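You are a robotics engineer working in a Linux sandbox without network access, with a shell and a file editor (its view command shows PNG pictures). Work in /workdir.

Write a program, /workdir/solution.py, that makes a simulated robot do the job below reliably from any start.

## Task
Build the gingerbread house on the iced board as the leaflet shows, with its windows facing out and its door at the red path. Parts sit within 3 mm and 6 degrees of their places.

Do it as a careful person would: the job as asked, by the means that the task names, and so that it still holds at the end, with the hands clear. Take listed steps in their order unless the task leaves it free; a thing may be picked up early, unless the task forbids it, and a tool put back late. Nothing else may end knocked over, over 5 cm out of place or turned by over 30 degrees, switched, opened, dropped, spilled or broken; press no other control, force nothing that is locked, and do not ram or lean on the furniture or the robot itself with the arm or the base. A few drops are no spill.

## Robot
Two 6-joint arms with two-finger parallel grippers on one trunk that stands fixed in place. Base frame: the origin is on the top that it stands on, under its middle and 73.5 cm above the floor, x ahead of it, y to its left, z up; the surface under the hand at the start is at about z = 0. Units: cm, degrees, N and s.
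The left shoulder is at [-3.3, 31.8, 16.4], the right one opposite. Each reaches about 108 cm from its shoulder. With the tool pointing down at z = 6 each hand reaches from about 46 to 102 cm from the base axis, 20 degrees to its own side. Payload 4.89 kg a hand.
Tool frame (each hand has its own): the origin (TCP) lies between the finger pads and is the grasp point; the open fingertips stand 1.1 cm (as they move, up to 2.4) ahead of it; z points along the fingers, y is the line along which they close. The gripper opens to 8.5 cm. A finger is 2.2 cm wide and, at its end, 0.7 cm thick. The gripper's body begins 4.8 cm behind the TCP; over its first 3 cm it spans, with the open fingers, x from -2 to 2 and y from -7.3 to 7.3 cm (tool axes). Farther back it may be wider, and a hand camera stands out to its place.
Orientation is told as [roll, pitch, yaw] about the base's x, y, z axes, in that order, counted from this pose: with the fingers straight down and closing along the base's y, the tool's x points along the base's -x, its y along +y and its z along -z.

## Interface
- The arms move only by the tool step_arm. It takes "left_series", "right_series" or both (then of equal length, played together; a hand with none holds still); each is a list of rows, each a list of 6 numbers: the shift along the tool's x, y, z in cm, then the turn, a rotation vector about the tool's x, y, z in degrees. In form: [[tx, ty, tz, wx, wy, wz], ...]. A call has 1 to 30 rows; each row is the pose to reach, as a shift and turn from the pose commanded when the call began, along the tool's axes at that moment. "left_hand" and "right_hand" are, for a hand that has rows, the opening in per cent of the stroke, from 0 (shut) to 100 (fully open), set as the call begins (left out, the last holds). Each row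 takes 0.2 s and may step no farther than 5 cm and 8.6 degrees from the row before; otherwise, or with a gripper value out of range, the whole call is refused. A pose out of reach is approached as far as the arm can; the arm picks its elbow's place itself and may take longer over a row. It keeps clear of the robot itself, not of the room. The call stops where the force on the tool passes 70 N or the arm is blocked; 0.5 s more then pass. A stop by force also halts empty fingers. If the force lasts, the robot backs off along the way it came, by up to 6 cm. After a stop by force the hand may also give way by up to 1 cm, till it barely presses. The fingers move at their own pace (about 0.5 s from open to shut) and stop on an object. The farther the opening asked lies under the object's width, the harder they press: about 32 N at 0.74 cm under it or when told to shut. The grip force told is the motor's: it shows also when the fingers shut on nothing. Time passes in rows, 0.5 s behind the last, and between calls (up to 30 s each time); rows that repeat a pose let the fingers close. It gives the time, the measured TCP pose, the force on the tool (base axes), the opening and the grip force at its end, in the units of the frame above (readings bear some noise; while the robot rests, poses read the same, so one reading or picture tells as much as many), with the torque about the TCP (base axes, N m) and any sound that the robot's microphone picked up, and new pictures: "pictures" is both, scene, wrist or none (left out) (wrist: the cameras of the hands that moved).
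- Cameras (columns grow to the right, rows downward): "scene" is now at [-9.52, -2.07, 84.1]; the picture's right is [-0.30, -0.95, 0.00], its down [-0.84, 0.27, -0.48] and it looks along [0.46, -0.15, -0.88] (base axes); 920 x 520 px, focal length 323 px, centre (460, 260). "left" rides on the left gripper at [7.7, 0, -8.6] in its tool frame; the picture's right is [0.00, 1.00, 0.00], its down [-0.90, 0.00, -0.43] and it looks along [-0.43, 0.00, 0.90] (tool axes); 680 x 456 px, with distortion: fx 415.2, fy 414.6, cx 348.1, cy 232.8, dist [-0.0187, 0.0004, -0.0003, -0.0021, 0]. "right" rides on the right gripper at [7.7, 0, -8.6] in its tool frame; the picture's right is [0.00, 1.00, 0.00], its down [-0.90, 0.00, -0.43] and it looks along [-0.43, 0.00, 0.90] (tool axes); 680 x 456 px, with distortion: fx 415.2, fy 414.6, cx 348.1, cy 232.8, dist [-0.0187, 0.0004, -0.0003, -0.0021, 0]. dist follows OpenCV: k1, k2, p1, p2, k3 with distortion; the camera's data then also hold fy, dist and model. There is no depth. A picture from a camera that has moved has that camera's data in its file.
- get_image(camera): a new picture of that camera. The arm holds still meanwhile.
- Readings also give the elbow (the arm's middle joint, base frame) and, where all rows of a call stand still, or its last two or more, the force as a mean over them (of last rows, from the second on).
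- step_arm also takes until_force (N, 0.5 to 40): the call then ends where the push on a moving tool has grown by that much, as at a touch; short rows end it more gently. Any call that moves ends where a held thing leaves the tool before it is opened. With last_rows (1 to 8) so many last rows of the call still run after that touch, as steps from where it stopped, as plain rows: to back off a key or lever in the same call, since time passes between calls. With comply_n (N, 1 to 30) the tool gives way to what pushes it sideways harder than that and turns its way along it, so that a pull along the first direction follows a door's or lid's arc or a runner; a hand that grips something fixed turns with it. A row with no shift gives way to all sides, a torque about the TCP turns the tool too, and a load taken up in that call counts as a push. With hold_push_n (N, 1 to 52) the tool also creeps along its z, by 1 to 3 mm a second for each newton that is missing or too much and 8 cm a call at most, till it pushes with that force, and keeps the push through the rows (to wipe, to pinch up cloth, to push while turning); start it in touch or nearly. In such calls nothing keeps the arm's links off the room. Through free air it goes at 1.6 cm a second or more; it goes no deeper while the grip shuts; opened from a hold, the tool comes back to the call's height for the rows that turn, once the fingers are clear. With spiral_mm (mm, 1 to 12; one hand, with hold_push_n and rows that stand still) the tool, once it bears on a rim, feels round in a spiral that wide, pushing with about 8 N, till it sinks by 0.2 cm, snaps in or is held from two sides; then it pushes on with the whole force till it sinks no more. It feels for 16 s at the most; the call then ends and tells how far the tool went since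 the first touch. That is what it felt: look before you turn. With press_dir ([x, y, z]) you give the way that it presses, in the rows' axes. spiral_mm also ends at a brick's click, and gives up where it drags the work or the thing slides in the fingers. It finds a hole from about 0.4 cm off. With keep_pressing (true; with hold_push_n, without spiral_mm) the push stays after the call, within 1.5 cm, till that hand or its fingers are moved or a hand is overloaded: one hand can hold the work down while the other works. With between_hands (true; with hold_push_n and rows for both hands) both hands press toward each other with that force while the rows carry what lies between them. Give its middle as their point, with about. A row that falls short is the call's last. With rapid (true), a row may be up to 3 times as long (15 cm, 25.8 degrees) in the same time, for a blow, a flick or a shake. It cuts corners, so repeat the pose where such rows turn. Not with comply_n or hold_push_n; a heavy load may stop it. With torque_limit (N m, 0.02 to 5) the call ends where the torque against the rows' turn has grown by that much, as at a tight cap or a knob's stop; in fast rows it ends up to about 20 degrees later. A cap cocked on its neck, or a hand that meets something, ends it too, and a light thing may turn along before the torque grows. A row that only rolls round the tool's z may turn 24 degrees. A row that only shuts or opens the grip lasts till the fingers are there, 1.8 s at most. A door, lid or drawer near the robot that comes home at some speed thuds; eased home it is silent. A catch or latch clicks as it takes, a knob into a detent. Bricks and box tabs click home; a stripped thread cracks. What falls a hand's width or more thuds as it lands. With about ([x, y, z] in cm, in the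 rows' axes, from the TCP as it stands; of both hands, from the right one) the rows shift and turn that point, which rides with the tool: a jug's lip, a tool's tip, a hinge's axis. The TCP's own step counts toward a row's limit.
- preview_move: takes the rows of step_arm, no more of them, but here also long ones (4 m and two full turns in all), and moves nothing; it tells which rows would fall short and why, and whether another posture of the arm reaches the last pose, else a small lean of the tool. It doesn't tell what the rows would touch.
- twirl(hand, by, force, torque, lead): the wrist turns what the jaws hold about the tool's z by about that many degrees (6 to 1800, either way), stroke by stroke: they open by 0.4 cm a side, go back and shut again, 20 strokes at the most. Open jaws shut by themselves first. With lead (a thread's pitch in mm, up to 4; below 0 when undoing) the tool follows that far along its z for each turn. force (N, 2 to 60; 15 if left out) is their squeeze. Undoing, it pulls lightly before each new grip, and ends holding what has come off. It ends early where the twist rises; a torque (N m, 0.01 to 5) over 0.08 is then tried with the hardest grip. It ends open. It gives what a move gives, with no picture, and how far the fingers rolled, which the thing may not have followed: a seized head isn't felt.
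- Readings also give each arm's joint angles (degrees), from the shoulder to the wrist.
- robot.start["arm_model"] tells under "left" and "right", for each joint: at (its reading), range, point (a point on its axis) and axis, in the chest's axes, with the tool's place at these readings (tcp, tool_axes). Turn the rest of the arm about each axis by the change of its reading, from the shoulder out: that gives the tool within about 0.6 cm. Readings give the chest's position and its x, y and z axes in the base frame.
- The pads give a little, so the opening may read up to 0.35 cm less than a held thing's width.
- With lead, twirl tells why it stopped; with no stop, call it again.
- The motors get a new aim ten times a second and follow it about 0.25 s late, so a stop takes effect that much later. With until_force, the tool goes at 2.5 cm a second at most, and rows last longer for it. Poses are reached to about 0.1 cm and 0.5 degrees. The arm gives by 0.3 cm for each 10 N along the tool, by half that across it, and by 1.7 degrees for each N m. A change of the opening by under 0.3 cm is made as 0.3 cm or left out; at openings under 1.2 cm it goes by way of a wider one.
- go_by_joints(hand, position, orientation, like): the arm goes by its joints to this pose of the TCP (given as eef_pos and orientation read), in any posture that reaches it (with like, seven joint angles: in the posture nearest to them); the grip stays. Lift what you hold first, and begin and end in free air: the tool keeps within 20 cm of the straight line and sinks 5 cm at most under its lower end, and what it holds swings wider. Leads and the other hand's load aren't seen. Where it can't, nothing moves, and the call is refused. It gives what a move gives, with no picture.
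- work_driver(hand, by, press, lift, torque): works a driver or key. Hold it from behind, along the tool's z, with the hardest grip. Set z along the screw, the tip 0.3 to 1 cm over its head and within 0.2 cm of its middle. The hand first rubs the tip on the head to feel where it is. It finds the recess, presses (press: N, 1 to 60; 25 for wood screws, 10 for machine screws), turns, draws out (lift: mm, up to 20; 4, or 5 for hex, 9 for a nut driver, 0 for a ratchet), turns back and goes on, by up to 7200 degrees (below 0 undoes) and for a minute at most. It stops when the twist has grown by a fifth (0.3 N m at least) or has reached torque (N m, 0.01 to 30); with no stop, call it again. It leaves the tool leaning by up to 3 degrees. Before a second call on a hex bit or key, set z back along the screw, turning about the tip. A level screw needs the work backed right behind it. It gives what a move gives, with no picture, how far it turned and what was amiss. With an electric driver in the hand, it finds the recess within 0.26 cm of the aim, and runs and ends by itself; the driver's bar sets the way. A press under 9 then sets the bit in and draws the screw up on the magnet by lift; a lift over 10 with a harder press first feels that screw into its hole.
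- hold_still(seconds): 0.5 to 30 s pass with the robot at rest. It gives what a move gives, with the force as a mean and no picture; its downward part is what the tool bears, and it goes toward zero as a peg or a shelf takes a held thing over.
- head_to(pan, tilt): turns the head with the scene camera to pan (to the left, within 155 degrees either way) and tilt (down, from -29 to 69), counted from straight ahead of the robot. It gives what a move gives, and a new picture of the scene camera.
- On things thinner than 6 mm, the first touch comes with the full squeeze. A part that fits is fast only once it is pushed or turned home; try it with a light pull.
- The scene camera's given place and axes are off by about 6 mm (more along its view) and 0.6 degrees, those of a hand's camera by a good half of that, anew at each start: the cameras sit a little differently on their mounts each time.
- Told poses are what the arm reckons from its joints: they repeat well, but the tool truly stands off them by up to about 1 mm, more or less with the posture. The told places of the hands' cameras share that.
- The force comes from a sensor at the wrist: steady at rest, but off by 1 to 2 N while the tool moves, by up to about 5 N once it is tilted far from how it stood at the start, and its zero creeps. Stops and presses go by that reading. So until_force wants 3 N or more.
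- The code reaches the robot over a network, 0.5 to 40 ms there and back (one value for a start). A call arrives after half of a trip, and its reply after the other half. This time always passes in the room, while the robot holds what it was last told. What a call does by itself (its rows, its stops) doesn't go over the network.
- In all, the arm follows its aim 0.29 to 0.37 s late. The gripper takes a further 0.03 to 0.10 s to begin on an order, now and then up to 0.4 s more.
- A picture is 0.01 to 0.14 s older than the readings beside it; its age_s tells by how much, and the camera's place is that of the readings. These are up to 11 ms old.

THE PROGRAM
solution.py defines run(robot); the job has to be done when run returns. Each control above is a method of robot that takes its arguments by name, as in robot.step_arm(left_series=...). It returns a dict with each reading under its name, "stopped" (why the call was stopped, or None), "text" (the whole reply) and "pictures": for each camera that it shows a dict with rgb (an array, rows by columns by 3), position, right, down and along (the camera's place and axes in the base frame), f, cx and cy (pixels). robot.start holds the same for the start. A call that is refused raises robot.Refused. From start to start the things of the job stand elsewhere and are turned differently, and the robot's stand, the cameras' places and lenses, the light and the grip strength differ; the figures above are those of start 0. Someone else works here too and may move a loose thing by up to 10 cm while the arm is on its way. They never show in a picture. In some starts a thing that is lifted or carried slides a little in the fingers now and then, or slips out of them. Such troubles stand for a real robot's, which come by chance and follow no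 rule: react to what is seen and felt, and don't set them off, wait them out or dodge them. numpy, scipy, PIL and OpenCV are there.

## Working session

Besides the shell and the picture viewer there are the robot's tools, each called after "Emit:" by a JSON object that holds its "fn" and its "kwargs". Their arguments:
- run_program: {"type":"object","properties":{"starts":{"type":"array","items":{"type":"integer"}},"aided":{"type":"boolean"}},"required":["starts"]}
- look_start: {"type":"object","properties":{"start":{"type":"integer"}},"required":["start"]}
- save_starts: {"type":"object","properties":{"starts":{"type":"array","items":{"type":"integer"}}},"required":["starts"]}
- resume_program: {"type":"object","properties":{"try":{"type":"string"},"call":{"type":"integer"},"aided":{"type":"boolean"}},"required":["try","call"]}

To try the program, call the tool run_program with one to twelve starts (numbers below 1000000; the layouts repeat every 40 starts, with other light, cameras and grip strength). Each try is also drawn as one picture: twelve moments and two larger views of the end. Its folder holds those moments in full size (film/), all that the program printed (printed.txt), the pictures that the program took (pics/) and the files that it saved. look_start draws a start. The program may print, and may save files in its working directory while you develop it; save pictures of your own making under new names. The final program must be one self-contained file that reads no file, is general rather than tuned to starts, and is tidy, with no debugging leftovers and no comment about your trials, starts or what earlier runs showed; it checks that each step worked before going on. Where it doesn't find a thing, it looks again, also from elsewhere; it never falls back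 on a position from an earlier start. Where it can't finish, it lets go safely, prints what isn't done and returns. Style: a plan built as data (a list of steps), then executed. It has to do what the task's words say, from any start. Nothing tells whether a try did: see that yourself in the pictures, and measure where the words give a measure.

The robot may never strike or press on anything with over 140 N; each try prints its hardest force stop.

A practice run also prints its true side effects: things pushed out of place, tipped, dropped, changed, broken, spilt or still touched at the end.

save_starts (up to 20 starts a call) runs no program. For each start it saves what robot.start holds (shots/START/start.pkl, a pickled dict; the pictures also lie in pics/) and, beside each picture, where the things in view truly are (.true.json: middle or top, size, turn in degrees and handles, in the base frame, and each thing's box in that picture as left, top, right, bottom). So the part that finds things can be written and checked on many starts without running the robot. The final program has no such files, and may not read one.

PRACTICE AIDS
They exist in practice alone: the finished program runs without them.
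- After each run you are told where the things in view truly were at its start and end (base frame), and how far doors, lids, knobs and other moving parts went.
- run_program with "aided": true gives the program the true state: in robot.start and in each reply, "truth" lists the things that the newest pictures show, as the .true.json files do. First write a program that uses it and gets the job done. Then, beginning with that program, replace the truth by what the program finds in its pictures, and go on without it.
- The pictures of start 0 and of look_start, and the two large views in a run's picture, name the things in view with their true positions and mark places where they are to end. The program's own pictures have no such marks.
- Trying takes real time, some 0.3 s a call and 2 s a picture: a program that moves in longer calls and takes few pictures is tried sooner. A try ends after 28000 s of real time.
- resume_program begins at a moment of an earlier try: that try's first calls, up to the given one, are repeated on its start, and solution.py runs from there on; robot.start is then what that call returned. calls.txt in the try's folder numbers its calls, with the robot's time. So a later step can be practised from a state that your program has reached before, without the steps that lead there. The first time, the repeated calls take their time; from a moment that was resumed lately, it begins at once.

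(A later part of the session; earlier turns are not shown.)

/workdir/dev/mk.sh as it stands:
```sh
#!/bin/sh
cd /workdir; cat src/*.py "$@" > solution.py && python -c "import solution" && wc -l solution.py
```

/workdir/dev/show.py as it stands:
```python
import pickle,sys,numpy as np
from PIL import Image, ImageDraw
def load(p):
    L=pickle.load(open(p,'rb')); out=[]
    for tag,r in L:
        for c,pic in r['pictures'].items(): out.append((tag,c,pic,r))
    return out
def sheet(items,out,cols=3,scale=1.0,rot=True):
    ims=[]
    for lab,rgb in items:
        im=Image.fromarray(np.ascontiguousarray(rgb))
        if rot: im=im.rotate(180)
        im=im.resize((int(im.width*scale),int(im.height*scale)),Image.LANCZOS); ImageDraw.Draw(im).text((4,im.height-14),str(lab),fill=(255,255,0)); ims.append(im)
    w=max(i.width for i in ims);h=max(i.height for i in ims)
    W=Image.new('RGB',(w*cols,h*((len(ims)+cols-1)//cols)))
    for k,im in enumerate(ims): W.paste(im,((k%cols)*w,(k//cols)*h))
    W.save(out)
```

Emit:
{"fn": "run_program", "kwargs": {"starts": [205,219,207,208,209,224,231,239,212,218,220,232], "aided": true}}

```text
start 205: the program ran to its end; ended at 1059 s after 336 calls; force stops 0; side effects: none; picture: runs/052_start205/film.png
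truly, at the start (base frame, cm): iced stone board middle [35.4, -10.3, 1.1], turned -96.0 degrees; gingerbread wall middle [23.5, 11.5, 3.4], turned -90.0 degrees; gingerbread wall middle [29.5, 11.5, 3.4], turned -90.0 degrees; door gable middle [35.5, 11.5, 5.9], turned -90.0 degrees; window gable middle [41.5, 11.5, 6.6], turned -90.0 degrees; gingerbread roof middle [27.6, -35.1, 1.1], turned 80.0 degrees; gingerbread roof middle [11.4, -28.2, 1.1], turned -177.0 degrees; pink ridge wafer middle [10.9, -16.1, 0.8], turned -121.0 degrees; red chimney middle [38.5, -31.9, 1.5], turned 31.0 degrees; biscuit tree middle [43.5, -35.5, 3.7], turned -90.0 degrees; biscuit tree middle [43.5, -28.7, 3.7], turned -90.0 degrees; orange lollipop middle [55.0, -37.1, 1.2], turned -118.0 degrees; gingerbread leaflet middle [58.0, -11.9, 13.3], turned -91.0 degrees; black round brush middle [38.0, 31.0, 6.9], turned -90.0 degrees; pink round brush middle [38.0, 36.0, 6.9], turned -90.0 degrees
truly, at the end (base frame, cm): iced stone board middle [35.4, -10.3, 1.1], turned -96.0 degrees; gingerbread wall middle [35.8, -6.6, 4.4], turned 174.0 degrees; gingerbread wall middle [34.9, -13.8, 4.4], turned -6.0 degrees; door gable middle [31.3, -9.8, 6.9], turned -97.0 degrees; window gable middle [39.4, -10.6, 7.6], turned 84.0 degrees; gingerbread roof middle [35.8, -6.1, 8.9], turned 84.0 degrees; gingerbread roof middle [34.9, -14.3, 8.9], turned -96.0 degrees; pink ridge wafer middle [35.4, -10.2, 11.7], turned -96.0 degrees; red chimney middle [39.3, -10.6, 13.9], turned -96.0 degrees; biscuit tree middle [37.4, -19.5, 4.7], turned -96.0 degrees; biscuit tree middle [31.8, -0.9, 4.7], turned -96.0 degrees; orange lollipop middle [28.7, -18.1, 4.1], turned -147.0 degrees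; black round brush middle [38.0, 31.0, 6.9], turned -90.0 degrees; pink round brush middle [38.0, 36.0, 6.9], turned -90.0 degrees
left wall: did not find all of the kit.
VERDICT OK
calls 336 clock 1059.0 cpu 132

start 219: the program ran to its end; ended at 996 s after 327 calls; force stops 0; side effects: none; picture: runs/052_start219/film.png
truly, at the start (base frame, cm): iced stone board middle [40.3, -14.8, 1.1], turned -88.0 degrees; gingerbread wall middle [28.5, 6.5, 3.4], turned -90.0 degrees; gingerbread wall middle [34.5, 6.5, 3.4], turned -90.0 degrees; door gable middle [40.5, 6.5, 5.9], turned -90.0 degrees; window gable middle [46.5, 6.5, 6.6], turned -90.0 degrees; gingerbread roof middle [39.0, -41.0, 1.1], turned 167.0 degrees; pink ridge wafer middle [21.0, -9.9, 0.8], turned -173.0 degrees; red chimney middle [15.6, -13.6, 1.5], turned 49.0 degrees; biscuit tree middle [48.5, -40.5, 3.7], turned -90.0 degrees; biscuit tree middle [48.5, -33.7, 3.7], turned -90.0 degrees; orange lollipop middle [25.6, -21.6, 1.2], turned -115.0 degrees; gingerbread leaflet middle [62.9, -16.0, 13.3], turned -90.0 degrees; black round brush middle [43.0, 26.0, 6.9], turned -90.0 degrees; pink round brush middle [43.0, 31.0, 6.9], turned -90.0 degrees
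truly, at the end (base frame, cm): iced stone board middle [40.3, -14.8, 1.1], turned -88.0 degrees; gingerbread wall middle [40.2, -11.2, 4.4], turned -177.0 degrees; gingerbread wall middle [40.5, -18.4, 4.4], turned 2.0 degrees; door gable middle [36.4, -15.0, 6.9], turned -87.0 degrees; window gable middle [44.3, -14.6, 7.6], turned 93.0 degrees; gingerbread roof middle [40.6, -18.9, 8.9], turned -87.0 degrees; gingerbread roof middle [40.2, -10.7, 8.9], turned 93.0 degrees; pink ridge wafer middle [40.3, -14.8, 11.7], turned 92.0 degrees; red chimney middle [44.3, -14.6, 13.9], turned -88.0 degrees; biscuit tree middle [43.7, -23.6, 4.7], turned -88.0 degrees; biscuit tree middle [35.5, -6.0, 4.7], turned -88.0 degrees; orange lollipop middle [34.9, -23.5, 4.1], turned -170.0 degrees; pink round brush middle [43.0, 31.0, 6.9], turned -90.0 degrees; black round brush middle [43.0, 26.0, 6.9], turned -90.0 degrees; red paint pot middle [33.0, 31.5, 1.2], turned -90.0 degrees
window gable: the window gable slipped out of the fingers.
VERDICT OK
calls 327 clock 995.7 cpu 88

start 207: the program ran to its end; ended at 1662 s after 545 calls; force stops 0; side effects: none; picture: runs/052_start207/film.png
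truly, at the start (base frame, cm): iced stone board middle [36.3, -39.5, 1.1], turned -88.0 degrees; gingerbread wall middle [23.5, -18.5, 3.4], turned -90.0 degrees; gingerbread wall middle [29.5, -18.5, 3.4], turned -90.0 degrees; door gable middle [35.5, -18.5, 5.9], turned -90.0 degrees; window gable middle [41.5, -18.5, 6.6], turned -90.0 degrees; gingerbread roof middle [11.9, -64.9, 1.1], turned -108.0 degrees; gingerbread roof middle [32.9, -71.0, 1.1], turned 160.0 degrees; pink ridge wafer middle [19.8, -40.5, 0.8], turned -5.0 degrees; red chimney middle [17.1, -22.0, 1.5], turned 16.0 degrees; biscuit tree middle [43.5, -65.5, 3.7], turned -90.0 degrees; biscuit tree middle [43.5, -58.7, 3.7], turned -90.0 degrees; black round brush middle [38.0, 1.0, 6.9], turned -90.0 degrees; pink round brush middle [38.0, 6.0, 6.9], turned -90.0 degrees; red paint pot middle [28.0, 6.5, 1.2], turned -90.0 degrees; blue paint pot middle [20.5, 6.5, 1.2], turned -90.0 degrees; yellow paint pot middle [20.0, 14.5, 1.2], turned -90.0 degrees
truly, at the end (base frame, cm): iced stone board middle [36.3, -39.5, 1.1], turned -88.0 degrees; gingerbread wall middle [36.1, -35.9, 4.4], turned -178.0 degrees; gingerbread wall middle [36.3, -43.0, 4.4], turned 2.0 degrees; door gable middle [32.2, -39.6, 6.9], turned -88.0 degrees; window gable middle [40.3, -39.3, 7.6], turned 92.0 degrees; gingerbread roof middle [36.4, -43.6, 8.9], turned -88.0 degrees; gingerbread roof middle [36.1, -35.3, 8.9], turned 92.0 degrees; pink ridge wafer middle [36.1, -39.4, 11.7], turned 91.0 degrees; red chimney middle [40.3, -39.3, 13.9], turned -88.0 degrees; biscuit tree middle [39.5, -48.4, 4.7], turned -88.0 degrees; biscuit tree middle [31.5, -30.6, 4.7], turned -88.0 degrees; orange lollipop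 middle [30.8, -48.2, 4.1], turned -171.0 degrees; paint set leaflet middle [57.9, 25.0, 13.3], turned -90.0 degrees; paint stand middle [33.2, 25.0, 1.5], turned -90.0 degrees; pink round brush middle [38.0, 6.0, 6.9], turned -90.0 degrees
VERDICT OK
calls 545 clock 1662.3 cpu 170

start 208: the program ran to its end; ended at 969 s after 321 calls; force stops 0; side effects: none; picture: runs/052_start208/film.png
truly, at the start (base frame, cm): iced stone board middle [38.8, -37.0, 1.1], turned -92.0 degrees; gingerbread wall middle [28.5, -13.5, 3.4], turned -90.0 degrees; gingerbread wall middle [34.5, -13.5, 3.4], turned -90.0 degrees; door gable middle [40.5, -13.5, 5.9], turned -90.0 degrees; window gable middle [46.5, -13.5, 6.6], turned -90.0 degrees; gingerbread roof middle [11.2, -56.0, 1.1], turned 146.0 degrees; gingerbread roof middle [36.4, -58.7, 1.1], turned 175.0 degrees; pink ridge wafer middle [22.9, -33.8, 0.8], turned 159.0 degrees; red chimney middle [36.4, -69.1, 1.5], turned -18.0 degrees; biscuit tree middle [48.5, -60.5, 3.7], turned -90.0 degrees; biscuit tree middle [48.5, -53.7, 3.7], turned -90.0 degrees; black round brush middle [43.0, 6.0, 6.9], turned -90.0 degrees; pink round brush middle [43.0, 11.0, 6.9], turned -90.0 degrees; red paint pot middle [33.0, 11.5, 1.2], turned -90.0 degrees; gingerbread leaflet middle [60.6, -28.3, 13.3], turned -88.0 degrees; blue paint pot middle [25.5, 11.5, 1.2], turned -90.0 degrees
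truly, at the end (base frame, cm): iced stone board middle [38.8, -37.0, 1.1], turned -92.0 degrees; gingerbread wall middle [39.0, -33.4, 4.4], turned 178.0 degrees; gingerbread wall middle [38.7, -40.6, 4.4], turned -2.0 degrees; door gable middle [34.9, -36.8, 6.9], turned -92.0 degrees; window gable middle [42.8, -37.0, 7.6], turned 88.0 degrees; gingerbread roof middle [38.7, -41.0, 8.9], turned -92.0 degrees; gingerbread roof middle [39.0, -32.8, 8.9], turned 88.0 degrees; pink ridge wafer middle [38.9, -36.9, 11.7], turned 88.0 degrees; red chimney middle [42.8, -37.0, 13.9], turned -92.0 degrees; biscuit tree middle [41.5, -46.0, 4.7], turned -92.0 degrees; biscuit tree middle [34.7, -27.9, 4.7], turned -92.0 degrees; orange lollipop middle [32.7, -45.2, 4.1], turned -176.0 degrees; paint set leaflet middle [62.9, 30.0, 13.3], turned -90.0 degrees; pink round brush middle [43.0, 11.0, 6.9], turned -90.0 degrees; paint stand middle [38.2, 30.0, 1.5], turned -90.0 degrees; black round brush middle [43.0, 6.0, 6.9], turned -90.0 degrees
VERDICT OK
calls 321 clock 969.5 cpu 104

start 209: the program ran to its end; ended at 949 s after 320 calls; force stops 0; side effects: none; picture: runs/052_start209/film.png
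truly, at the start (base frame, cm): iced stone board middle [42.1, -56.9, 1.1], turned -89.0 degrees; gingerbread wall middle [28.5, -33.5, 3.4], turned -90.0 degrees; gingerbread wall middle [34.5, -33.5, 3.4], turned -90.0 degrees; door gable middle [40.5, -33.5, 5.9], turned -90.0 degrees; window gable middle [46.5, -33.5, 6.6], turned -90.0 degrees; red chimney middle [30.1, -86.5, 1.5], turned -107.0 degrees; biscuit tree middle [48.5, -80.5, 3.7], turned -90.0 degrees; biscuit tree middle [48.5, -73.7, 3.7], turned -90.0 degrees; orange lollipop middle [44.5, -81.2, 1.1], turned 20.0 degrees; pink round brush middle [43.0, -9.0, 6.9], turned -90.0 degrees; black round brush middle [43.0, -14.0, 6.9], turned -90.0 degrees; paint set leaflet middle [62.9, 10.0, 13.3], turned -90.0 degrees; red paint pot middle [33.0, -8.5, 1.2], turned -90.0 degrees; paint stand middle [38.2, 10.0, 1.5], turned -90.0 degrees; blue paint pot middle [25.5, -8.5, 1.2], turned -90.0 degrees; gingerbread leaflet middle [62.7, -52.5, 13.3], turned -90.0 degrees
truly, at the end (base frame, cm): iced stone board middle [42.1, -56.9, 1.1], turned -89.0 degrees; gingerbread wall middle [42.1, -53.4, 4.4], turned -179.0 degrees; gingerbread wall middle [42.2, -60.5, 4.4], turned 1.0 degrees; door gable middle [38.1, -56.9, 6.9], turned -89.0 degrees; window gable middle [46.1, -56.9, 7.6], turned 91.0 degrees; gingerbread roof middle [42.2, -52.8, 8.9], turned 90.0 degrees; gingerbread roof middle [42.2, -61.1, 8.9], turned -90.0 degrees; pink ridge wafer middle [42.2, -56.9, 11.7], turned -90.0 degrees; red chimney middle [46.1, -56.9, 13.9], turned 91.0 degrees; biscuit tree middle [45.3, -65.9, 4.7], turned -89.0 degrees; biscuit tree middle [37.6, -48.0, 4.7], turned -89.0 degrees; orange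 lollipop middle [36.4, -65.5, 4.1], turned 51.0 degrees; water pot middle [31.5, 36.0, 3.3], turned -90.0 degrees; paint set leaflet middle [62.9, 10.0, 13.3], turned -90.0 degrees
VERDICT OK
calls 320 clock 949.3 cpu 76

start 224: the program ran to its end; ended at 786 s after 287 calls; force stops 0; side effects: none; picture: runs/052_start224/film.png
truly, at the start (base frame, cm): iced stone board middle [40.8, -36.3, 1.1], turned -89.0 degrees; gingerbread wall middle [28.5, -13.5, 3.4], turned -90.0 degrees; gingerbread wall middle [34.5, -13.5, 3.4], turned -90.0 degrees; door gable middle [40.5, -13.5, 5.9], turned -90.0 degrees; window gable middle [46.5, -13.5, 6.6], turned -90.0 degrees; gingerbread roof middle [37.7, -58.9, 1.1], turned 138.0 degrees; pink ridge wafer middle [20.4, -26.9, 0.8], turned 46.0 degrees; red chimney middle [39.0, -69.7, 1.5], turned -69.0 degrees; biscuit tree middle [48.5, -60.5, 3.7], turned -90.0 degrees; biscuit tree middle [48.5, -53.7, 3.7], turned -90.0 degrees; black round brush middle [43.0, 6.0, 6.9], turned -90.0 degrees; pink round brush middle [43.0, 11.0, 6.9], turned -90.0 degrees; gingerbread leaflet middle [62.0, -22.3, 13.3], turned -91.0 degrees; red paint pot middle [33.0, 11.5, 1.2], turned -90.0 degrees; blue paint pot middle [25.5, 11.5, 1.2], turned -90.0 degrees; yellow paint pot middle [25.0, 19.5, 1.2], turned -90.0 degrees
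truly, at the end (base frame, cm): iced stone board middle [40.8, -36.3, 1.1], turned -89.0 degrees; gingerbread wall middle [40.7, -32.7, 4.4], turned -179.0 degrees; gingerbread wall middle [40.8, -39.9, 4.4], turned 1.0 degrees; door gable middle [36.8, -36.4, 6.9], turned -89.0 degrees; window gable middle [44.8, -36.2, 7.6], turned 91.0 degrees; gingerbread roof middle [40.8, -40.5, 8.9], turned -89.0 degrees; gingerbread roof middle [40.7, -32.2, 8.9], turned 91.0 degrees; pink ridge wafer middle [40.7, -36.3, 11.7], turned 91.0 degrees; red chimney middle [44.8, -36.2, 13.9], turned -179.0 degrees; biscuit tree middle [44.0, -45.2, 4.7], turned -89.0 degrees; biscuit tree middle [36.1, -27.4, 4.7], turned -89.0 degrees; orange lollipop middle [35.1, -44.9, 4.1], turned 174.0 degrees; paint set leaflet middle [62.9, 30.0, 13.3], turned -90.0 degrees; pink round brush middle [43.0, 11.0, 6.9], turned -90.0 degrees; paint stand middle [38.2, 30.0, 1.5], turned -90.0 degrees; black round brush middle [43.0, 6.0, 6.9], turned -90.0 degrees
VERDICT OK
calls 287 clock 786.2 cpu 61

start 231: the program ran to its end; ended at 1911 s after 537 calls; force stops 0; side effects: none; picture: runs/052_start231/film.png
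truly, at the start (base frame, cm): iced stone board middle [36.1, -50.3, 1.1], turned -90.0 degrees; gingerbread wall middle [23.5, -28.5, 3.4], turned -90.0 degrees; gingerbread wall middle [29.5, -28.5, 3.4], turned -90.0 degrees; door gable middle [35.5, -28.5, 5.9], turned -90.0 degrees; window gable middle [41.5, -28.5, 6.6], turned -90.0 degrees; gingerbread roof middle [17.2, -63.2, 1.1], turned 44.0 degrees; gingerbread roof middle [32.8, -77.5, 1.1], turned -178.0 degrees; pink ridge wafer middle [16.0, -43.8, 0.8], turned 180.0 degrees; red chimney middle [13.6, -82.0, 1.5], turned 143.0 degrees; biscuit tree middle [43.5, -75.5, 3.7], turned -90.0 degrees; biscuit tree middle [43.5, -68.7, 3.7], turned -90.0 degrees; orange lollipop middle [6.2, -67.4, 1.2], turned -19.0 degrees; pink round brush middle [38.0, -4.0, 6.9], turned -90.0 degrees; black round brush middle [38.0, -9.0, 6.9], turned -90.0 degrees; paint set leaflet middle [57.9, 15.0, 13.3], turned -90.0 degrees; red paint pot middle [28.0, -3.5, 1.2], turned -90.0 degrees
truly, at the end (base frame, cm): iced stone board middle [36.1, -50.3, 1.1], turned -90.0 degrees; gingerbread wall middle [36.1, -46.7, 4.4], turned -180.0 degrees; gingerbread wall middle [36.1, -53.9, 4.4], turned 0.0 degrees; door gable middle [32.1, -50.3, 6.9], turned -90.0 degrees; window gable middle [40.1, -50.3, 7.6], turned 90.0 degrees; gingerbread roof middle [36.0, -54.4, 8.9], turned -90.0 degrees; gingerbread roof middle [36.1, -46.2, 8.9], turned 90.0 degrees; pink ridge wafer middle [16.0, -43.8, 0.8], turned 180.0 degrees; red chimney middle [13.6, -82.0, 1.5], turned 143.0 degrees; biscuit tree middle [43.5, -75.5, 3.7], turned -90.0 degrees; biscuit tree middle [43.5, -68.7, 3.7], turned -90.0 degrees; orange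 lollipop middle [6.2, -67.4, 1.2], turned -19.0 degrees; paint set leaflet middle [57.9, 15.0, 13.3], turned -90.0 degrees
left wall: found no way to reach the wall.
left roof: the roof slipped out of the fingers.
ridge wafer: found no way to reach the wafer.
ridge wafer: found no way to reach the wafer.
ridge wafer: found no way to reach the wafer.
ridge wafer: found no way to reach the wafer.
ridge wafer: found no way to reach the wafer.
ridge wafer: found no way to reach the wafer.
ridge wafer: found no way to reach the wafer.
ridge wafer: found no way to reach the wafer.
ridge wafer: found no way to reach the wafer.
ridge wafer: found no way to reach the wafer.
ridge wafer: found no way to reach the wafer.
ridge wafer: found no way to reach the wafer.
Not done: ridge wafer, chimney, left tree, right tree, lollipop.
VERDICT ['ridge wafer off 23.77 tilt 0 yaw 90', 'chimney off 43.17 tilt 0 yaw 37', 'left tree off 29.89 tilt 0 yaw 0', 'right tree off 10.42 tilt 0 yaw 0', 'lollipop off 25.78 tilt 95 yaw 0']
calls 537 clock 1911.4 cpu 220

start 239: the program ran to its end; ended at 1315 s after 450 calls; force stops 0; side effects: none; picture: runs/052_start239/film.png
truly, at the start (base frame, cm): iced stone board middle [40.6, -34.6, 1.1], turned -91.0 degrees; gingerbread wall middle [28.5, -13.5, 3.4], turned -90.0 degrees; gingerbread wall middle [34.5, -13.5, 3.4], turned -90.0 degrees; door gable middle [40.5, -13.5, 5.9], turned -90.0 degrees; window gable middle [46.5, -13.5, 6.6], turned -90.0 degrees; gingerbread roof middle [27.9, -55.7, 1.1], turned -10.0 degrees; pink ridge wafer middle [15.9, -28.1, 0.8], turned 133.0 degrees; red chimney middle [29.3, -65.8, 1.5], turned 21.0 degrees; biscuit tree middle [48.5, -60.5, 3.7], turned -90.0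 degrees; biscuit tree middle [48.5, -53.7, 3.7], turned -90.0 degrees; orange lollipop middle [39.8, -54.6, 1.2], turned 10.0 degrees; black round brush middle [43.0, 6.0, 6.9], turned -90.0 degrees; pink round brush middle [43.0, 11.0, 6.9], turned -90.0 degrees; red paint pot middle [33.0, 11.5, 1.2], turned -90.0 degrees; blue paint pot middle [25.5, 11.5, 1.2], turned -90.0 degrees; yellow paint pot middle [25.0, 19.5, 1.2], turned -90.0 degrees
truly, at the end (base frame, cm): iced stone board middle [40.6, -34.6, 1.1], turned -91.0 degrees; gingerbread wall middle [40.7, -31.0, 4.4], turned 179.0 degrees; gingerbread wall middle [40.5, -38.2, 4.4], turned 179.0 degrees; door gable middle [36.6, -34.5, 6.9], turned -91.0 degrees; window gable middle [44.6, -34.6, 7.6], turned 89.0 degrees; gingerbread roof middle [40.4, -38.7, 8.9], turned -91.0 degrees; gingerbread roof middle [40.7, -30.4, 8.9], turned 89.0 degrees; pink ridge wafer middle [40.6, -34.6, 11.7], turned 89.0 degrees; red chimney middle [44.7, -34.6, 13.9], turned -92.0 degrees; biscuit tree middle [43.3, -43.8, 4.7], turned -91.0 degrees; biscuit tree middle [36.3, -25.5, 4.7], turned -91.0 degrees; orange lollipop middle [34.6, -43.0, 4.1], turned -175.0 degrees; paint set leaflet middle [62.9, 30.0, 13.3], turned -90.0 degrees; pink round brush middle [43.0, 11.0, 6.9], turned -90.0 degrees; paint stand middle [38.2, 30.0, 1.5], turned -90.0 degrees; black round brush middle [43.0, 6.0, 6.9], turned -90.0 degrees
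VERDICT ['right wall off 0.01 tilt 0 yaw 180']
calls 450 clock 1315.3 cpu 113

start 212: the program ran to its end; ended at 951 s after 323 calls; force stops 0; side effects: none; picture: runs/052_start212/film.png
truly, at the start (base frame, cm): iced stone board middle [40.6, -16.2, 1.1], turned -86.0 degrees; gingerbread wall middle [28.5, 6.5, 3.4], turned -90.0 degrees; gingerbread wall middle [34.5, 6.5, 3.4], turned -90.0 degrees; door gable middle [40.5, 6.5, 5.9], turned -90.0 degrees; window gable middle [46.5, 6.5, 6.6], turned -90.0 degrees; gingerbread roof middle [17.8, -19.2, 1.1], turned -173.0 degrees; gingerbread roof middle [36.3, -39.6, 1.1], turned -177.0 degrees; pink ridge wafer middle [10.1, 1.3, 0.8], turned -172.0 degrees; red chimney middle [24.9, -29.3, 1.5], turned -104.0 degrees; biscuit tree middle [48.5, -40.5, 3.7], turned -90.0 degrees; biscuit tree middle [48.5, -33.7, 3.7], turned -90.0 degrees; orange lollipop middle [43.6, -38.1, 1.1], turned 128.0 degrees; gingerbread leaflet middle [62.9, -16.0, 13.3], turned -90.0 degrees; black round brush middle [43.0, 26.0, 6.9], turned -90.0 degrees; pink round brush middle [43.0, 31.0, 6.9], turned -90.0 degrees
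truly, at the end (base frame, cm): iced stone board middle [40.6, -16.2, 1.1], turned -86.0 degrees; gingerbread wall middle [40.4, -12.6, 4.4], turned -176.0 degrees; gingerbread wall middle [41.0, -19.8, 4.4], turned 4.0 degrees; door gable middle [36.7, -16.4, 6.9], turned -86.0 degrees; window gable middle [44.7, -16.0, 7.6], turned 94.0 degrees; gingerbread roof middle [40.4, -12.1, 8.9], turned 93.0 degrees; gingerbread roof middle [41.0, -20.3, 8.9], turned -87.0 degrees; pink ridge wafer middle [40.7, -16.3, 11.7], turned -87.0 degrees; red chimney middle [44.7, -16.0, 13.9], turned -176.0 degrees; biscuit tree middle [44.3, -25.0, 4.7], turned -85.0 degrees; biscuit tree middle [35.5, -7.5, 4.7], turned -85.0 degrees; orange lollipop middle [35.5, -25.1, 4.1], turned 89.0 degrees; pink round brush middle [43.0, 31.0, 6.9], turned -90.0 degrees; black round brush middle [43.0, 26.0, 6.9], turned -90.0 degrees; red paint pot middle [33.0, 31.5, 1.2], turned -90.0 degrees
VERDICT OK
calls 323 clock 951.0 cpu 85

start 218: the program ran to its end; ended at 935 s after 327 calls; force stops 0; side effects: none; picture: runs/052_start218/film.png
truly, at the start (base frame, cm): iced stone board middle [35.2, -10.5, 1.1], turned -91.0 degrees; gingerbread wall middle [23.5, 11.5, 3.4], turned -90.0 degrees; gingerbread wall middle [29.5, 11.5, 3.4], turned -90.0 degrees; door gable middle [35.5, 11.5, 5.9], turned -90.0 degrees; window gable middle [41.5, 11.5, 6.6], turned -90.0 degrees; gingerbread roof middle [9.7, -20.2, 1.1], turned -45.0 degrees; gingerbread roof middle [23.8, -35.8, 1.1], turned -9.0 degrees; pink ridge wafer middle [13.9, -4.0, 0.8], turned -83.0 degrees; red chimney middle [18.1, 2.3, 1.5], turned -113.0 degrees; biscuit tree middle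 [43.5, -35.5, 3.7], turned -90.0 degrees; biscuit tree middle [43.5, -28.7, 3.7], turned -90.0 degrees; orange lollipop middle [39.1, -41.5, 1.2], turned 169.0 degrees; gingerbread leaflet middle [57.9, -11.0, 13.3], turned -90.0 degrees; black round brush middle [38.0, 31.0, 6.9], turned -90.0 degrees; pink round brush middle [38.0, 36.0, 6.9], turned -90.0 degrees
truly, at the end (base frame, cm): iced stone board middle [35.2, -10.5, 1.1], turned -91.0 degrees; gingerbread wall middle [35.3, -6.9, 4.4], turned 180.0 degrees; gingerbread wall middle [35.2, -14.1, 4.4], turned 0.0 degrees; door gable middle [31.3, -10.4, 6.9], turned -90.0 degrees; window gable middle [39.3, -10.5, 7.6], turned 90.0 degrees; gingerbread roof middle [35.2, -14.6, 8.9], turned -90.0 degrees; gingerbread roof middle [35.3, -6.3, 8.9], turned 90.0 degrees; pink ridge wafer middle [35.2, -10.4, 11.7], turned -90.0 degrees; red chimney middle [39.3, -10.5, 13.9], turned 90.0 degrees; biscuit tree middle [38.1, -19.5, 4.7], turned -90.0 degrees; biscuit tree middle [30.9, -1.5, 4.7], turned -91.0 degrees; orange lollipop middle [29.4, -18.9, 4.1], turned -141.0 degrees; black round brush middle [38.0, 31.0, 6.9], turned -90.0 degrees; pink round brush middle [38.0, 36.0, 6.9], turned -90.0 degrees
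VERDICT OK
calls 327 clock 934.9 cpu 96

start 220: the program ran to its end; ended at 1183 s after 397 calls; force stops 0; side effects: none; picture: runs/052_start220/film.png
truly, at the start (base frame, cm): iced stone board middle [40.3, -9.7, 1.1], turned -89.0 degrees; gingerbread wall middle [28.5, 11.5, 3.4], turned -90.0 degrees; gingerbread wall middle [34.5, 11.5, 3.4], turned -90.0 degrees; door gable middle [40.5, 11.5, 5.9], turned -90.0 degrees; window gable middle [46.5, 11.5, 6.6], turned -90.0 degrees; gingerbread roof middle [25.5, -34.5, 1.1], turned 109.0 degrees; gingerbread roof middle [38.8, -33.3, 1.1], turned -6.0 degrees; pink ridge wafer middle [18.4, -5.4, 0.8], turned 63.0 degrees; red chimney middle [20.9, 4.3, 1.5], turned 144.0 degrees; biscuit tree middle [48.5, -35.5, 3.7], turned -90.0 degrees; biscuit tree middle [48.5, -28.7, 3.7], turned -90.0 degrees; orange lollipop middle [24.0, -24.4, 1.2], turned -24.0 degrees; gingerbread leaflet middle [61.6, -8.8, 13.3], turned -91.0 degrees; black round brush middle [43.0, 31.0, 6.9], turned -90.0 degrees; pink round brush middle [43.0, 36.0, 6.9], turned -90.0 degrees
truly, at the end (base frame, cm): iced stone board middle [40.3, -9.7, 1.1], turned -89.0 degrees; gingerbread wall middle [40.2, -6.1, 4.4], turned -179.0 degrees; gingerbread wall middle [40.4, -13.3, 4.4], turned 2.0 degrees; door gable middle [36.2, -9.8, 6.9], turned -89.0 degrees; window gable middle [44.3, -9.5, 7.6], turned 91.0 degrees; gingerbread roof middle [40.4, -13.8, 8.9], turned -88.0 degrees; gingerbread roof middle [40.1, -5.5, 8.9], turned 92.0 degrees; pink ridge wafer middle [40.3, -9.7, 11.7], turned 92.0 degrees; red chimney middle [44.2, -9.6, 13.9], turned 2.0 degrees; biscuit tree middle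 [43.5, -18.6, 4.7], turned -88.0 degrees; biscuit tree middle [35.6, -0.8, 4.7], turned -89.0 degrees; orange lollipop middle [34.7, -18.3, 4.1], turned -173.0 degrees; black round brush middle [43.0, 31.0, 6.9], turned -90.0 degrees; pink round brush middle [43.0, 36.0, 6.9], turned -90.0 degrees; red paint pot middle [33.0, 36.5, 1.2], turned -90.0 degrees
VERDICT OK
calls 397 clock 1183.0 cpu 124

start 232: the program ran to its end; ended at 1062 s after 356 calls; force stops 0; side effects: none; picture: runs/052_start232/film.png
truly, at the start (base frame, cm): iced stone board middle [37.2, -10.3, 1.1], turned -88.0 degrees; gingerbread wall middle [23.5, 11.5, 3.4], turned -90.0 degrees; gingerbread wall middle [29.5, 11.5, 3.4], turned -90.0 degrees; door gable middle [35.5, 11.5, 5.9], turned -90.0 degrees; window gable middle [41.5, 11.5, 6.6], turned -90.0 degrees; gingerbread roof middle [17.0, -24.3, 1.1], turned 94.0 degrees; gingerbread roof middle [32.1, -32.8, 1.1], turned -172.0 degrees; pink ridge wafer middle [21.3, -7.4, 0.8], turned 44.0 degrees; red chimney middle [12.6, -9.4, 1.5], turned 51.0 degrees; biscuit tree middle [43.5, -35.5, 3.7], turned -90.0 degrees; biscuit tree middle [43.5, -28.7, 3.7], turned -90.0 degrees; orange lollipop middle [40.7, -43.5, 1.2], turned -178.0 degrees; gingerbread leaflet middle [57.9, -11.0, 13.3], turned -90.0 degrees; black round brush middle [38.0, 31.0, 6.9], turned -90.0 degrees
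truly, at the end (base frame, cm): iced stone board middle [37.2, -10.3, 1.1], turned -88.0 degrees; gingerbread wall middle [37.1, -6.7, 4.4], turned -178.0 degrees; gingerbread wall middle [37.3, -13.9, 4.4], turned 2.0 degrees; door gable middle [33.3, -10.4, 6.9], turned -88.0 degrees; window gable middle [41.2, -10.2, 7.6], turned 92.0 degrees; gingerbread roof middle [37.1, -6.2, 8.9], turned 92.0 degrees; gingerbread roof middle [37.3, -14.4, 8.9], turned -88.0 degrees; pink ridge wafer middle [37.2, -10.3, 11.7], turned 92.0 degrees; red chimney middle [41.3, -10.2, 13.9], turned -88.0 degrees; biscuit tree middle [40.5, -19.2, 4.7], turned -88.0 degrees; biscuit tree middle [32.4, -1.6, 4.7], turned -88.0 degrees; orange lollipop middle [31.7, -19.0, 4.1], turned -125.0 degrees; black round brush middle [38.0, 31.0, 6.9], turned -90.0 degrees; pink round brush middle [38.0, 36.0, 6.9], turned -90.0 degrees
VERDICT OK
calls 356 clock 1061.9 cpu 127
```

```bash
cd /workdir; dev/mk.sh; cmp solution.py final_v1.py && echo same; grep -n "choose\|SETBACK\|NOTED\|seek\|SOUND\|^\[.*\] do\|sits" runs/052_start239/trace.txt | cut -c1-260 | head -40
```

```text
2364 solution.py
same
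1:[0 0s] do left wall
33:  [33 122s] choose left wall -> (Move(0.65 left wall <28.50,-13.56,0.37 h-89.8 t0.1> grasp0.6<0.00,0.00,6.25 h-0.0 t0.0> to wall<40.64,-31.05,1.39 h178.6 t0.1>)) 
81:    [53 171s] sits ( ) wall -> True 
82:    [53 171s] NOTED wall <40.60,-31.05,1.42 h178.6 t0.1> left wall (array([-0.01, -0.05, -0.02]), 178.0, 0)
83:[53 171s] do right wall
85:  [53 171s] choose right wall -> (Move(3.06 right wall <34.51,-13.49,0.44 h-90.0 t0.2> grasp0.6<2.35,0.00,6.20 h180.0 t15.0> to wall<40.43,-38.24,1.42 h-1.4 t0.1>)) 
134:    [75 228s] sits ( ) wall -> True 
135:    [75 228s] NOTED wall <40.49,-38.23,1.37 h-1.3 t0.1> right wall (array([0.01, 0.04, 0.03]), -1.0, 0)
136:[75 228s] do window gable
138:  [75 228s] choose window gable -> (Move(1.37 right gable <46.52,-13.52,0.43 h-89.9 t0.2> grasp0.6<0.00,0.00,8.55 h-0.0 t0.0> to gable<44.57,-34.72,1.37 h88.7 t0.1>)) 
209:    [108 304s] sits ( ) gable -> False 
210:[108 304s] do window gable
214:    [116 332s] seek  -> (<44.52,-33.95,3.85 h88.4 t1.3> 0.69) cpu7.8
215:    [116 332s] NOTED gable <44.52,-33.95,3.85 h88.4 t1.3> askew True depth 6.0 (array([-0.03, -0.01,  0.1 ]), 89.0, 1)
227:    [122 362s] sits (   ) wall -> False 
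229:      [130 396s] seek  -> (<40.59,-31.17,1.44 h178.6 t16.9> 0.82) cpu7.4
230:      [130 396s] NOTED wall <40.59,-31.17,1.44 h178.6 t16.9> askew True depth 0.0 (array([-0.01, -0.01, -0.01]), 179.0, 17)
236:    [130 396s] sits (   ) wall -> False 
238:      [136 429s] seek  -> (<40.48,-34.77,7.96 h179.5 t30.0> 0.38) cpu7.4
239:      [136 429s] NOTED wall <40.48,-34.77,7.96 h179.5 t30.0> askew True depth 0.0 (array([ 0.03, -0.83, -1.16]), -1.0, 27)
240:[136 429s] do left wall
242:  [136 429s] choose left wall -> (Move(6.25 right gable <44.52,-33.95,3.85 h88.4 t1.3> grasp0.6<0.00,0.00,8.55 h-0.0 t0.0> to gable<46.49,-13.47,0.40 h-90.0 t0.4>)) 
291:    [157 496s] sits ( ) gable -> True 
292:    [157 496s] NOTED gable <46.49,-13.49,0.36 h-89.8 t0.1> askew False depth 1.2 (array([0.01, 0.  , 0.09]), -90.0, 0)
293:[157 496s] do left wall
297:    [164 521s] seek  -> (<40.59,-31.12,1.41 h178.9 t16.4> 0.76) 
298:    [164 521s] NOTED wall <40.59,-31.12,1.41 h178.9 t16.4> askew True depth 0.0 (array([-0.01, -0.03,  0.01]), 179.0, 17)
300:    [171 550s] seek  -> (<40.46,-38.21,1.37 h-0.8 t23.4> 0.49) cpu7.9
301:    [171 550s] NOTED wall <40.46,-38.21,1.37 h-0.8 t23.4> askew True depth 0.0 (array([ 0.01, -0.08,  0.08]), -1.0, 27)
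303:  [171 550s] choose left wall -> (Move(0.46 right wall <40.59,-31.12,1.41 h178.9 t16.4> grasp0.6<0.00,0.00,6.25 h-0.0 t0.0> to wall<40.63,-31.09,1.39 h178.8 t0.1>)) 
351:    [191 603s] sits ( ) wall -> True 
352:    [191 603s] NOTED wall <40.62,-31.03,1.39 h178.7 t0.1> left wall (array([-0.03,  0.03,  0.01]), 179.0, 0)
353:[191 603s] do right wall
357:    [200 639s] seek  -> (<40.42,-38.44,1.50 h179.7 t26.9> 0.58) cpu7.7
358:    [200 639s] NOTED wall <40.42,-38.44,1.50 h179.7 t26.9> askew True depth 0.0 (array([ 0.05, -0.02,  0.03]), -1.0, 27)
370:    [206 668s] sits (   ) wall -> True 
371:  [206 668s] choose right wall -> (Move(5.46 right wall <40.42,-38.44,1.50 h179.7 t26.9> grasp0.6<0.00,0.00,6.85 h180.0 t0.0> to wall<40.47,-38.28,1.39 h-1.4 t0.1>)) 
418:    [225 718s] sits ( ) wall -> True 
419:    [225 718s] NOTED wall <40.44,-38.23,1.38 h-1.3 t0.2> right wall (array([-0.04, -0.06,  0.02]), 179.0, 0)
420:[225 718s] do window gable
```

```bash
cd /workdir; grep -n "choose\|SETBACK\|NOTED\|SOUND" runs/052_start231/trace.txt | cut -c1-240 | head -40; cat dev/lib.py; cat dev/plan.py
```

```text
35:  [32 125s] choose left wall -> (Move(2.48 right wall <23.43,-28.52,0.42 h-90.1 t0.1> grasp0.6<-0.35,0.00,6.20 h180.0 t15.0> to wall<36.00,-46.75,1.41 h-179.8 t0.0>)) 
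82:    [52 181s] NOTED wall <36.06,-46.75,1.36 h-179.8 t0.2> left wall (array([0.05, 0.06, 0.04]), -180.0, 0)
85:  [52 181s] choose right wall -> (Move(4.31 right wall <29.53,-28.49,0.33 h-89.9 t0.2> grasp0.6<2.35,0.00,6.20 h180.0 t15.0> to wall<36.08,-53.95,1.34 h0.2 t0.2>)) 
134:    [72 231s] NOTED wall <36.06,-53.89,1.31 h0.3 t0.1> right wall (array([ 0.04, -0.11,  0.09]), 0.0, 0)
137:  [72 231s] choose window gable -> (Move(1.34 right gable <41.52,-28.51,0.35 h-90.1 t0.1> grasp0.6<0.00,0.00,8.55 h-0.0 t0.0> to gable<40.04,-50.27,1.31 h90.3 t0.1>)) 
214:    [112 328s] NOTED gable <40.08,-50.02,4.10 h90.1 t0.6> askew True depth 6.0 (array([-0.02,  0.  ,  0.15]), 90.0, 0)
229:      [125 390s] NOTED wall <36.02,-46.59,1.43 h-179.1 t16.6> askew True depth 0.0 (array([-0.03,  0.04, -0.01]), -180.0, 17)
238:      [133 433s] NOTED wall <36.01,-53.82,1.44 h0.5 t16.5> askew True depth 0.0 (array([ 0.09, -0.03, -0.02]), 0.0, 17)
241:  [133 433s] choose left wall -> (Move(1.50 right gable <40.08,-50.02,4.10 h90.1 t0.6> grasp0.6<0.00,0.00,8.55 h-0.0 t0.0> to gable<41.49,-28.42,0.39 h-90.1 t0.2>)) 
291:    [153 489s] NOTED gable <41.47,-28.46,0.29 h-89.9 t0.1> askew False depth 1.2 (array([0.03, 0.07, 0.16]), -90.0, 0)
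297:    [162 526s] NOTED wall <36.03,-53.86,1.38 h0.2 t16.1> askew True depth 0.0 (array([0.06, 0.09, 0.03]), 0.0, 17)
300:    [167 545s] NOTED wall <36.03,-53.85,1.36 h0.4 t15.9> askew True depth 0.7 (array([0.07, 0.07, 0.05]), 0.0, 17)
302:  [167 545s] SETBACK in choose found no way to reach the wall
307:    [173 601s] NOTED wall <36.00,-53.87,1.34 h0.5 t15.4> askew True depth 0.7 (array([0.09, 0.07, 0.07]), 0.0, 17)
310:    [181 635s] NOTED wall <36.00,-46.65,1.34 h-179.8 t15.8> askew True depth 0.7 (array([-0.  ,  0.06,  0.08]), -180.0, 17)
312:  [181 635s] choose left wall -> (Move(0.14 right wall <36.00,-46.65,1.34 h-179.8 t15.8> grasp0.6<0.00,0.00,6.25 h-0.0 t0.0> to wall<35.99,-46.70,1.35 h-179.7 t0.1>)) 
359:    [199 681s] NOTED wall <36.01,-46.69,1.32 h-179.8 t0.1> left wall (array([-0.01, -0.02,  0.08]), -180.0, 0)
365:    [206 710s] NOTED wall <36.04,-53.78,1.41 h0.5 t16.7> askew True depth 0.0 (array([0.06, 0.04, 0.01]), 0.0, 17)
378:  [211 731s] choose right wall -> (Move(0.30 right wall <36.04,-53.78,1.41 h0.5 t16.7> grasp0.6<0.00,0.00,6.25 h180.0 t0.0> to wall<36.06,-53.87,1.36 h0.3 t0.2>)) 
425:    [229 773s] NOTED wall <36.04,-53.92,1.31 h0.3 t0.1> right wall (array([-0.04,  0.02,  0.09]), 0.0, 0)
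447:  [238 807s] choose window gable -> (Move(1.26 right gable <41.47,-28.46,0.29 h-89.9 t0.1> grasp0.6<0.00,0.00,8.55 h-0.0 t0.0> to gable<39.98,-50.27,1.31 h90.2 t0.1>)) 
499:    [259 864s] NOTED gable <40.03,-50.25,1.36 h90.3 t0.1> window gable (array([0.08, 0.04, 0.09]), 91.0, 0)
502:  [259 864s] choose door gable -> (Move(0.73 right gable <35.47,-28.40,0.38 h-90.0 t0.1> grasp0.6<0.00,0.00,8.15 h180.0 t0.0> to gable<32.03,-50.29,1.35 h-89.7 t0.1>)) 
553:    [280 920s] NOTED gable <32.03,-50.29,1.36 h-89.7 t0.3> door gable (array([ 0.05, -0.12,  0.04]), -89.0, 1)
556:  [280 920s] choose left roof -> (Move(1.53 right roof <32.84,-77.52,-0.03 h-178.3 t0.1> grasp1.64<-0.31,0.00,3.20 h90.0 t0.0> to roof<36.04,-46.90,8.05 h90.5 t40.1>)) cpu1.4
580:      [291 950s] SETBACK in hover the roof slipped out of the fingers
586:    [299 979s] NOTED roof <32.80,-79.31,0.55 h178.9 t0.7> askew True depth 0.0 (array([0.01, 0.  , 1.65]), 179.0, 0)
605:  [304 1008s] choose left roof -> (Move(3.75 right roof <32.80,-79.31,0.55 h178.9 t0.7> grasp6.8<0.00,2.65,-1.50 h-90.0 t8.0> to roof<38.29,-12.81,26.05 h-149.8 t86.3>) Move(0.00 left roof <32.80,-79.31,0.55 h178.9 t0.7> grasp1.64<-0.31
676:      [334 1104s] SETBACK in take the fingers found no hold on the roof
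688:    [346 1150s] NOTED roof <34.41,-72.95,-0.07 h134.1 t0.9> askew True depth 0.0 (array([-0.02,  0.06,  0.07]), 134.0, 0)
707:  [351 1178s] choose left roof -> (Move(1.20 right roof <34.41,-72.95,-0.07 h134.1 t0.9> grasp1.64<-0.31,0.00,3.20 h75.0 t0.0> to roof<36.08,-46.94,8.02 h90.5 t40.0>)) 
757:    [371 1230s] NOTED roof <36.06,-46.94,8.06 h90.4 t40.0> left roof (array([ 0.03,  0.03, -0.01]), 90.0, 40)
773:  [379 1258s] choose right roof -> (Move(2.06 right roof <16.92,-63.36,-0.01 h43.8 t0.1> grasp1.64<-0.31,-0.35,3.40 h90.0 t15.0> to roof<36.05,-53.64,8.03 h-90.1 t40.0>)) 
821:    [400 1309s] NOTED roof <36.07,-53.68,8.11 h-89.9 t39.9> right roof (array([-0.08, -0.01, -0.06]), -90.0, 40)
824:  [400 1309s] SETBACK in choose found no way to reach the wafer
830:    [407 1336s] NOTED wafer <15.99,-43.74,1.53 h180.0 t1.6> askew True depth 0.0 (array([-0.01, -0.06,  0.02]), 180.0, 0)
849:  [413 1363s] SETBACK in choose found no way to reach the wafer
854:    [419 1393s] NOTED wafer <15.96,-43.75,1.48 h179.6 t3.7> askew True depth 0.0 (array([-0.01, -0.06,  0.07]), 180.0, 0)
873:  [426 1428s] SETBACK in choose found no way to reach the wafer
878:    [431 1452s] NOTED wafer <15.94,-43.77,1.48 h179.5 t4.3> askew True depth 0.0 (array([ 0.  , -0.03,  0.06]), 180.0, 0)
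import sys,glob,json,pickle,time,os
for f in sorted(glob.glob('/workdir/src/*.py')): exec(compile(open(f).read(),f,'exec'))
from PIL import Image, ImageDraw
sys.path.insert(0,'/workdir/dev')
from show import load, sheet
np.set_printoptions(precision=3,suppress=True,linewidth=170)
SH={'iced stone board':BOARD,'gingerbread wall':WALL,'door gable':DOOR_GABLE,'window gable':WINDOW_GABLE,'gingerbread roof':ROOF,'pink ridge wafer':WAFER,'red chimney':CHIMNEY,'biscuit tree':TREE,'orange lollipop':LOLLIPOP,'gingerbread leaflet':LEAFLET}
def things(t): return t['things'] if isinstance(t,dict) else t
def start_truth(s):
    out={}
    for f in glob.glob(f'/workdir/shots/{s}/pics/*.true.json'):
        for t in things(json.load(open(f))): out[(t['name'],tuple(t['centre']))]=t
    return list(out.values())
def tpose(t):
    sh=SH[t['name']]; c=np.array(t['centre'],float)
    if sh is LOLLIPOP: return None
    return pose([c[0],c[1],t['foot_top_z'][0]])@turn(Z,t['yaw'])
def draw(pic,scene,scale=2,box=None,marks=True):
    im=np.clip(pic.rgb,0,255).astype('u1'); im=cv2.resize(im,None,fx=scale,fy=scale,interpolation=cv2.INTER_CUBIC)
    for k,(sh,T) in enumerate(scene):
        P,px,n,a,b=borders(pic,sh,T,[(s.solids,t) for j,(s,t) in enumerate(scene) if j!=k])
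        if not len(P): continue
        off,ok=find_borders(pic,px,n,a,b,2)
        for p,o,g in zip(px,off,ok):
            cv2.circle(im,tuple(np.rint((p+.5)*scale-.5).astype(int)),1,(0,255,0) if g and abs(o)<1.2 else (255,0,255),-1)
    if box is not None: im=im[int(box[1]*scale):int(box[3]*scale),int(box[0]*scale):int(box[2]*scale)]
    return im
def crop_box(pic,sh,T,pad=25):
    o=pic.pixels(apply(T,corners(sh))); return np.r_[np.maximum(o.min(0)-pad,0),np.minimum(o.max(0)+pad,pic.size)]
COLS=np.array([(90,130,200),(255,255,255),(60,60,60),(140,70,20),(220,180,110),(255,130,200),(220,0,0),(0,200,0),(255,140,0),(255,255,0)])
def classmap(p): return (p.chances().astype('f4')@COLS).clip(0,255).astype('u1')
def tool_of(r,side): return pose(r[side+'_eef_pos'],Rotation.from_euler('xyz',r[side+'_orientation'],degrees=True).as_matrix()@DOWN)
def wpic(d,mount=None,tint=None):
    tag,c,pic,r=d; p=Picture(pic); p.tool=tool_of(r,c)
    if mount is not None: p.camera=p.tool@mount
    if tint is not None: p.tint=tint
    p.cover=[(finger_solids(r[c+'_grip_width']),p.tool)]
    return p
SH.update({'plate rack':PLATE_RACK,'tree rack':TREE_RACK})
class Run:
    def __init__(s,name): s.L={e['call']:e for e in pickle.load(open(f'/workdir/runs/{name}/log.pkl','rb'))}
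    def pic(s,c):
        e=s.L[c]; side,d=next(iter(e['pics'].items())); d=dict(d,rgb=cv2.imdecode(d['rgb'],1)); p=Picture(d); p.raw=d['rgb']; p.side=side
        if side!='scene':
            n=s.L.get(c+1,e); p.tool=tool_of(e['state'],side); p.camera=p.tool@e['mounts'][side]
            if n['tints'][side] is not None: p.tint=n['tints'][side]
            p.cover=[(finger_solids(e['state'][side+'_grip_width']),p.tool)]
        return p
    def scene(s,c): return [(SH[n],T) for n,T,h in s.L[c]['things']]
    def withpics(s,a=0,b=9999): return [c for c,e in s.L.items() if e['pics'] and a<=c<=b]
    def truth(s,c):
        t=s.L[c]['state'].get('truth'); return things(t) if t else []
class FakeRobot0:
    def __init__(s,n): s.start=pickle.load(open(f'/workdir/shots/{n}/start.pkl','rb'))
def restore(R,c,n=0):
    """A Builder in the state logged at call c (parts held by racks or board are given their true holders)."""
    b=Builder(FakeRobot0(n)); e=R.L[c]; b.link.state=dict(e['state'],pictures={}); S=b.site; S.bench=e['bench']
    for a in b.arms: a.mount=e['mounts'][a.side]; a.calibrated=True
    for name,T,h in e['things']:
        sh=SH[name]; S.things.append(Thing(sh,T,None,next((s.kind for s in PLAN if s.kind.shape is sh),None)))
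    for t,(name,T,h) in zip(S.things,e['things']):
        if h: t.holder=b.arms[h=='right'] if h in('left','right') else S.all(SH[h])[0]; t.put(T)
    return b
exec(open('/workdir/dev/lib.py').read())
class FakeRobot:
    def __init__(s,n): s.start=pickle.load(open(f'/workdir/shots/{n}/start.pkl','rb'))
def set_arm(b,arm,q):
    T=arm.linkage.chain(q)[0][0]; b.link.state[arm.side+'_eef_pos']=T[:3,3]; b.link.state[arm.side+'_orientation']=Rotation.from_matrix(T[:3,:3]@DOWN).as_euler('xyz',degrees=True)
def world(n):
    b=Builder(FakeRobot(n)); T=start_truth(n); S=b.site
    extra=json.load(open('/workdir/dev/layouts.json')) if os.path.exists('/workdir/dev/layouts.json') else {}
    T=extra.get(str(n),T)
    w=min([t['centre'] for t in T if t['name']=='gingerbread wall']); S.bench=shift(w[0]+9,w[1])@turn(Z,-90)
    for sh,P in ((PLATE_RACK,S.bench),(TREE_RACK,shift(w[0]+20,w[1]-47)@turn(Z,-90))): S.add(Thing(sh,P))
    for t in T:
        sh=SH.get(t['name']); kind=next((s.kind for s in PLAN if s.kind.shape is sh),None)
        if sh is LOLLIPOP:
            P=turn(Z,t['yaw'])@kind.rest; S.things.append(Thing(sh,shift(*t['centre'][:2])@pose(P[:3,2]*[1.6,1.6,0])@P,None,kind))
        elif sh in(BOARD,LEAFLET,ROOF,WAFER,CHIMNEY): S.things.append(Thing(sh,tpose(t),None,kind))
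    if not S.all(LEAFLET): S.things.append(Thing(LEAFLET,S.bench@shift(22,24)))
    for a in b.arms:
        set_arm(b,a,PARKED[a.side]); a.calibrated=True
    return b
def tilt(T): return np.degrees(np.arccos(np.clip(-T[2,2],-1,1)))
def play(b,st,watch=True):
    out=[]
    for k in range(3):
        try: moves=b.choose(st)
        except Setback as e: out.append('FAIL:'+st.name); break
        for m in moves:
            G=m.grasp.place; o=b.other(m.arm); final=m.goal.holder is b.board
            if m is moves[0]: set_arm(b,o,PARKED[o.side])
            q=m.arm.linkage.joints([m.part.pose@G@shift(z=-7.5),(pose((m.part.depth+HOVER)*m.part.way_out) if m is moves[0] else shift())@m.part.pose@G,(pose((m.goal.depth+HOVER)*m.goal.way_out) if m is moves[-1] else shift())@m.goal.pose@G,m.goal.pose@G@shift(z=-7.5)])
            r='' if b.space(m.arm,None,False).route(m.arm.joints,q[0],m.grasp.grip.opening) else 'NOROUTE1'
            t0=tilt(m.part.pose@G); set_arm(b,o,PARKED[o.side])
            r+='' if b.space(m.arm,m.part).route(q[1],q[2],m.grasp.grip.width,load_balls(m.part.shape,inverse(G))) else 'NOROUTE2'
            set_arm(b,m.arm,q[2]); b.link.state[m.arm.side+'_grip_width']=m.grasp.grip.width; m.part.go(m.part.at(inverse(G),m.arm)); m.part.grasp=m.grasp
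            if final and watch:
                V=b.lookouts(m.arm,m.part,m.goal.pose,b.watch_room(m.arm,m.part,m.goal.pose))
                if not V and m.grasp.grip.blind:
                    got='!NOSHOW'
                    for i,T in enumerate(b.showing(m.arm,m.part)[:9:4]):
                        set_arm(b,m.arm,m.arm.linkage.joints(T)[0]); L=b.lookouts(m.arm,m.part,m.part.pose,b.watch_room(m.arm,m.part,m.part.pose))
                        if L: got='!SHOW%d:%d'%(i,len(L)); break
                    r+=got
                else: r+=''
            out.append(f"{'' if final else 'STAGE' if m is moves[-1] else f'RELAY{m.goal.middle.round()}'}{m.arm.side[0]}{m.cost:.1f}/{t0:.0f}{r}")
        set_arm(b,m.arm,q[3]); m.part.go(m.goal); m.part.step=st if final else None
        if final: break
    return out
if __name__=='__main__':
  for n in map(int,sys.argv[1:]):
    b=world(n); out=[]; t0=time.process_time()
    for st in PLAN: out+=play(b,st) if [p for p in b.site.all(st.kind.shape) if p.step is None] else ['-']
    print(n,f'{time.process_time()-t0:.0f}s',' '.join(out),flush=True)
```

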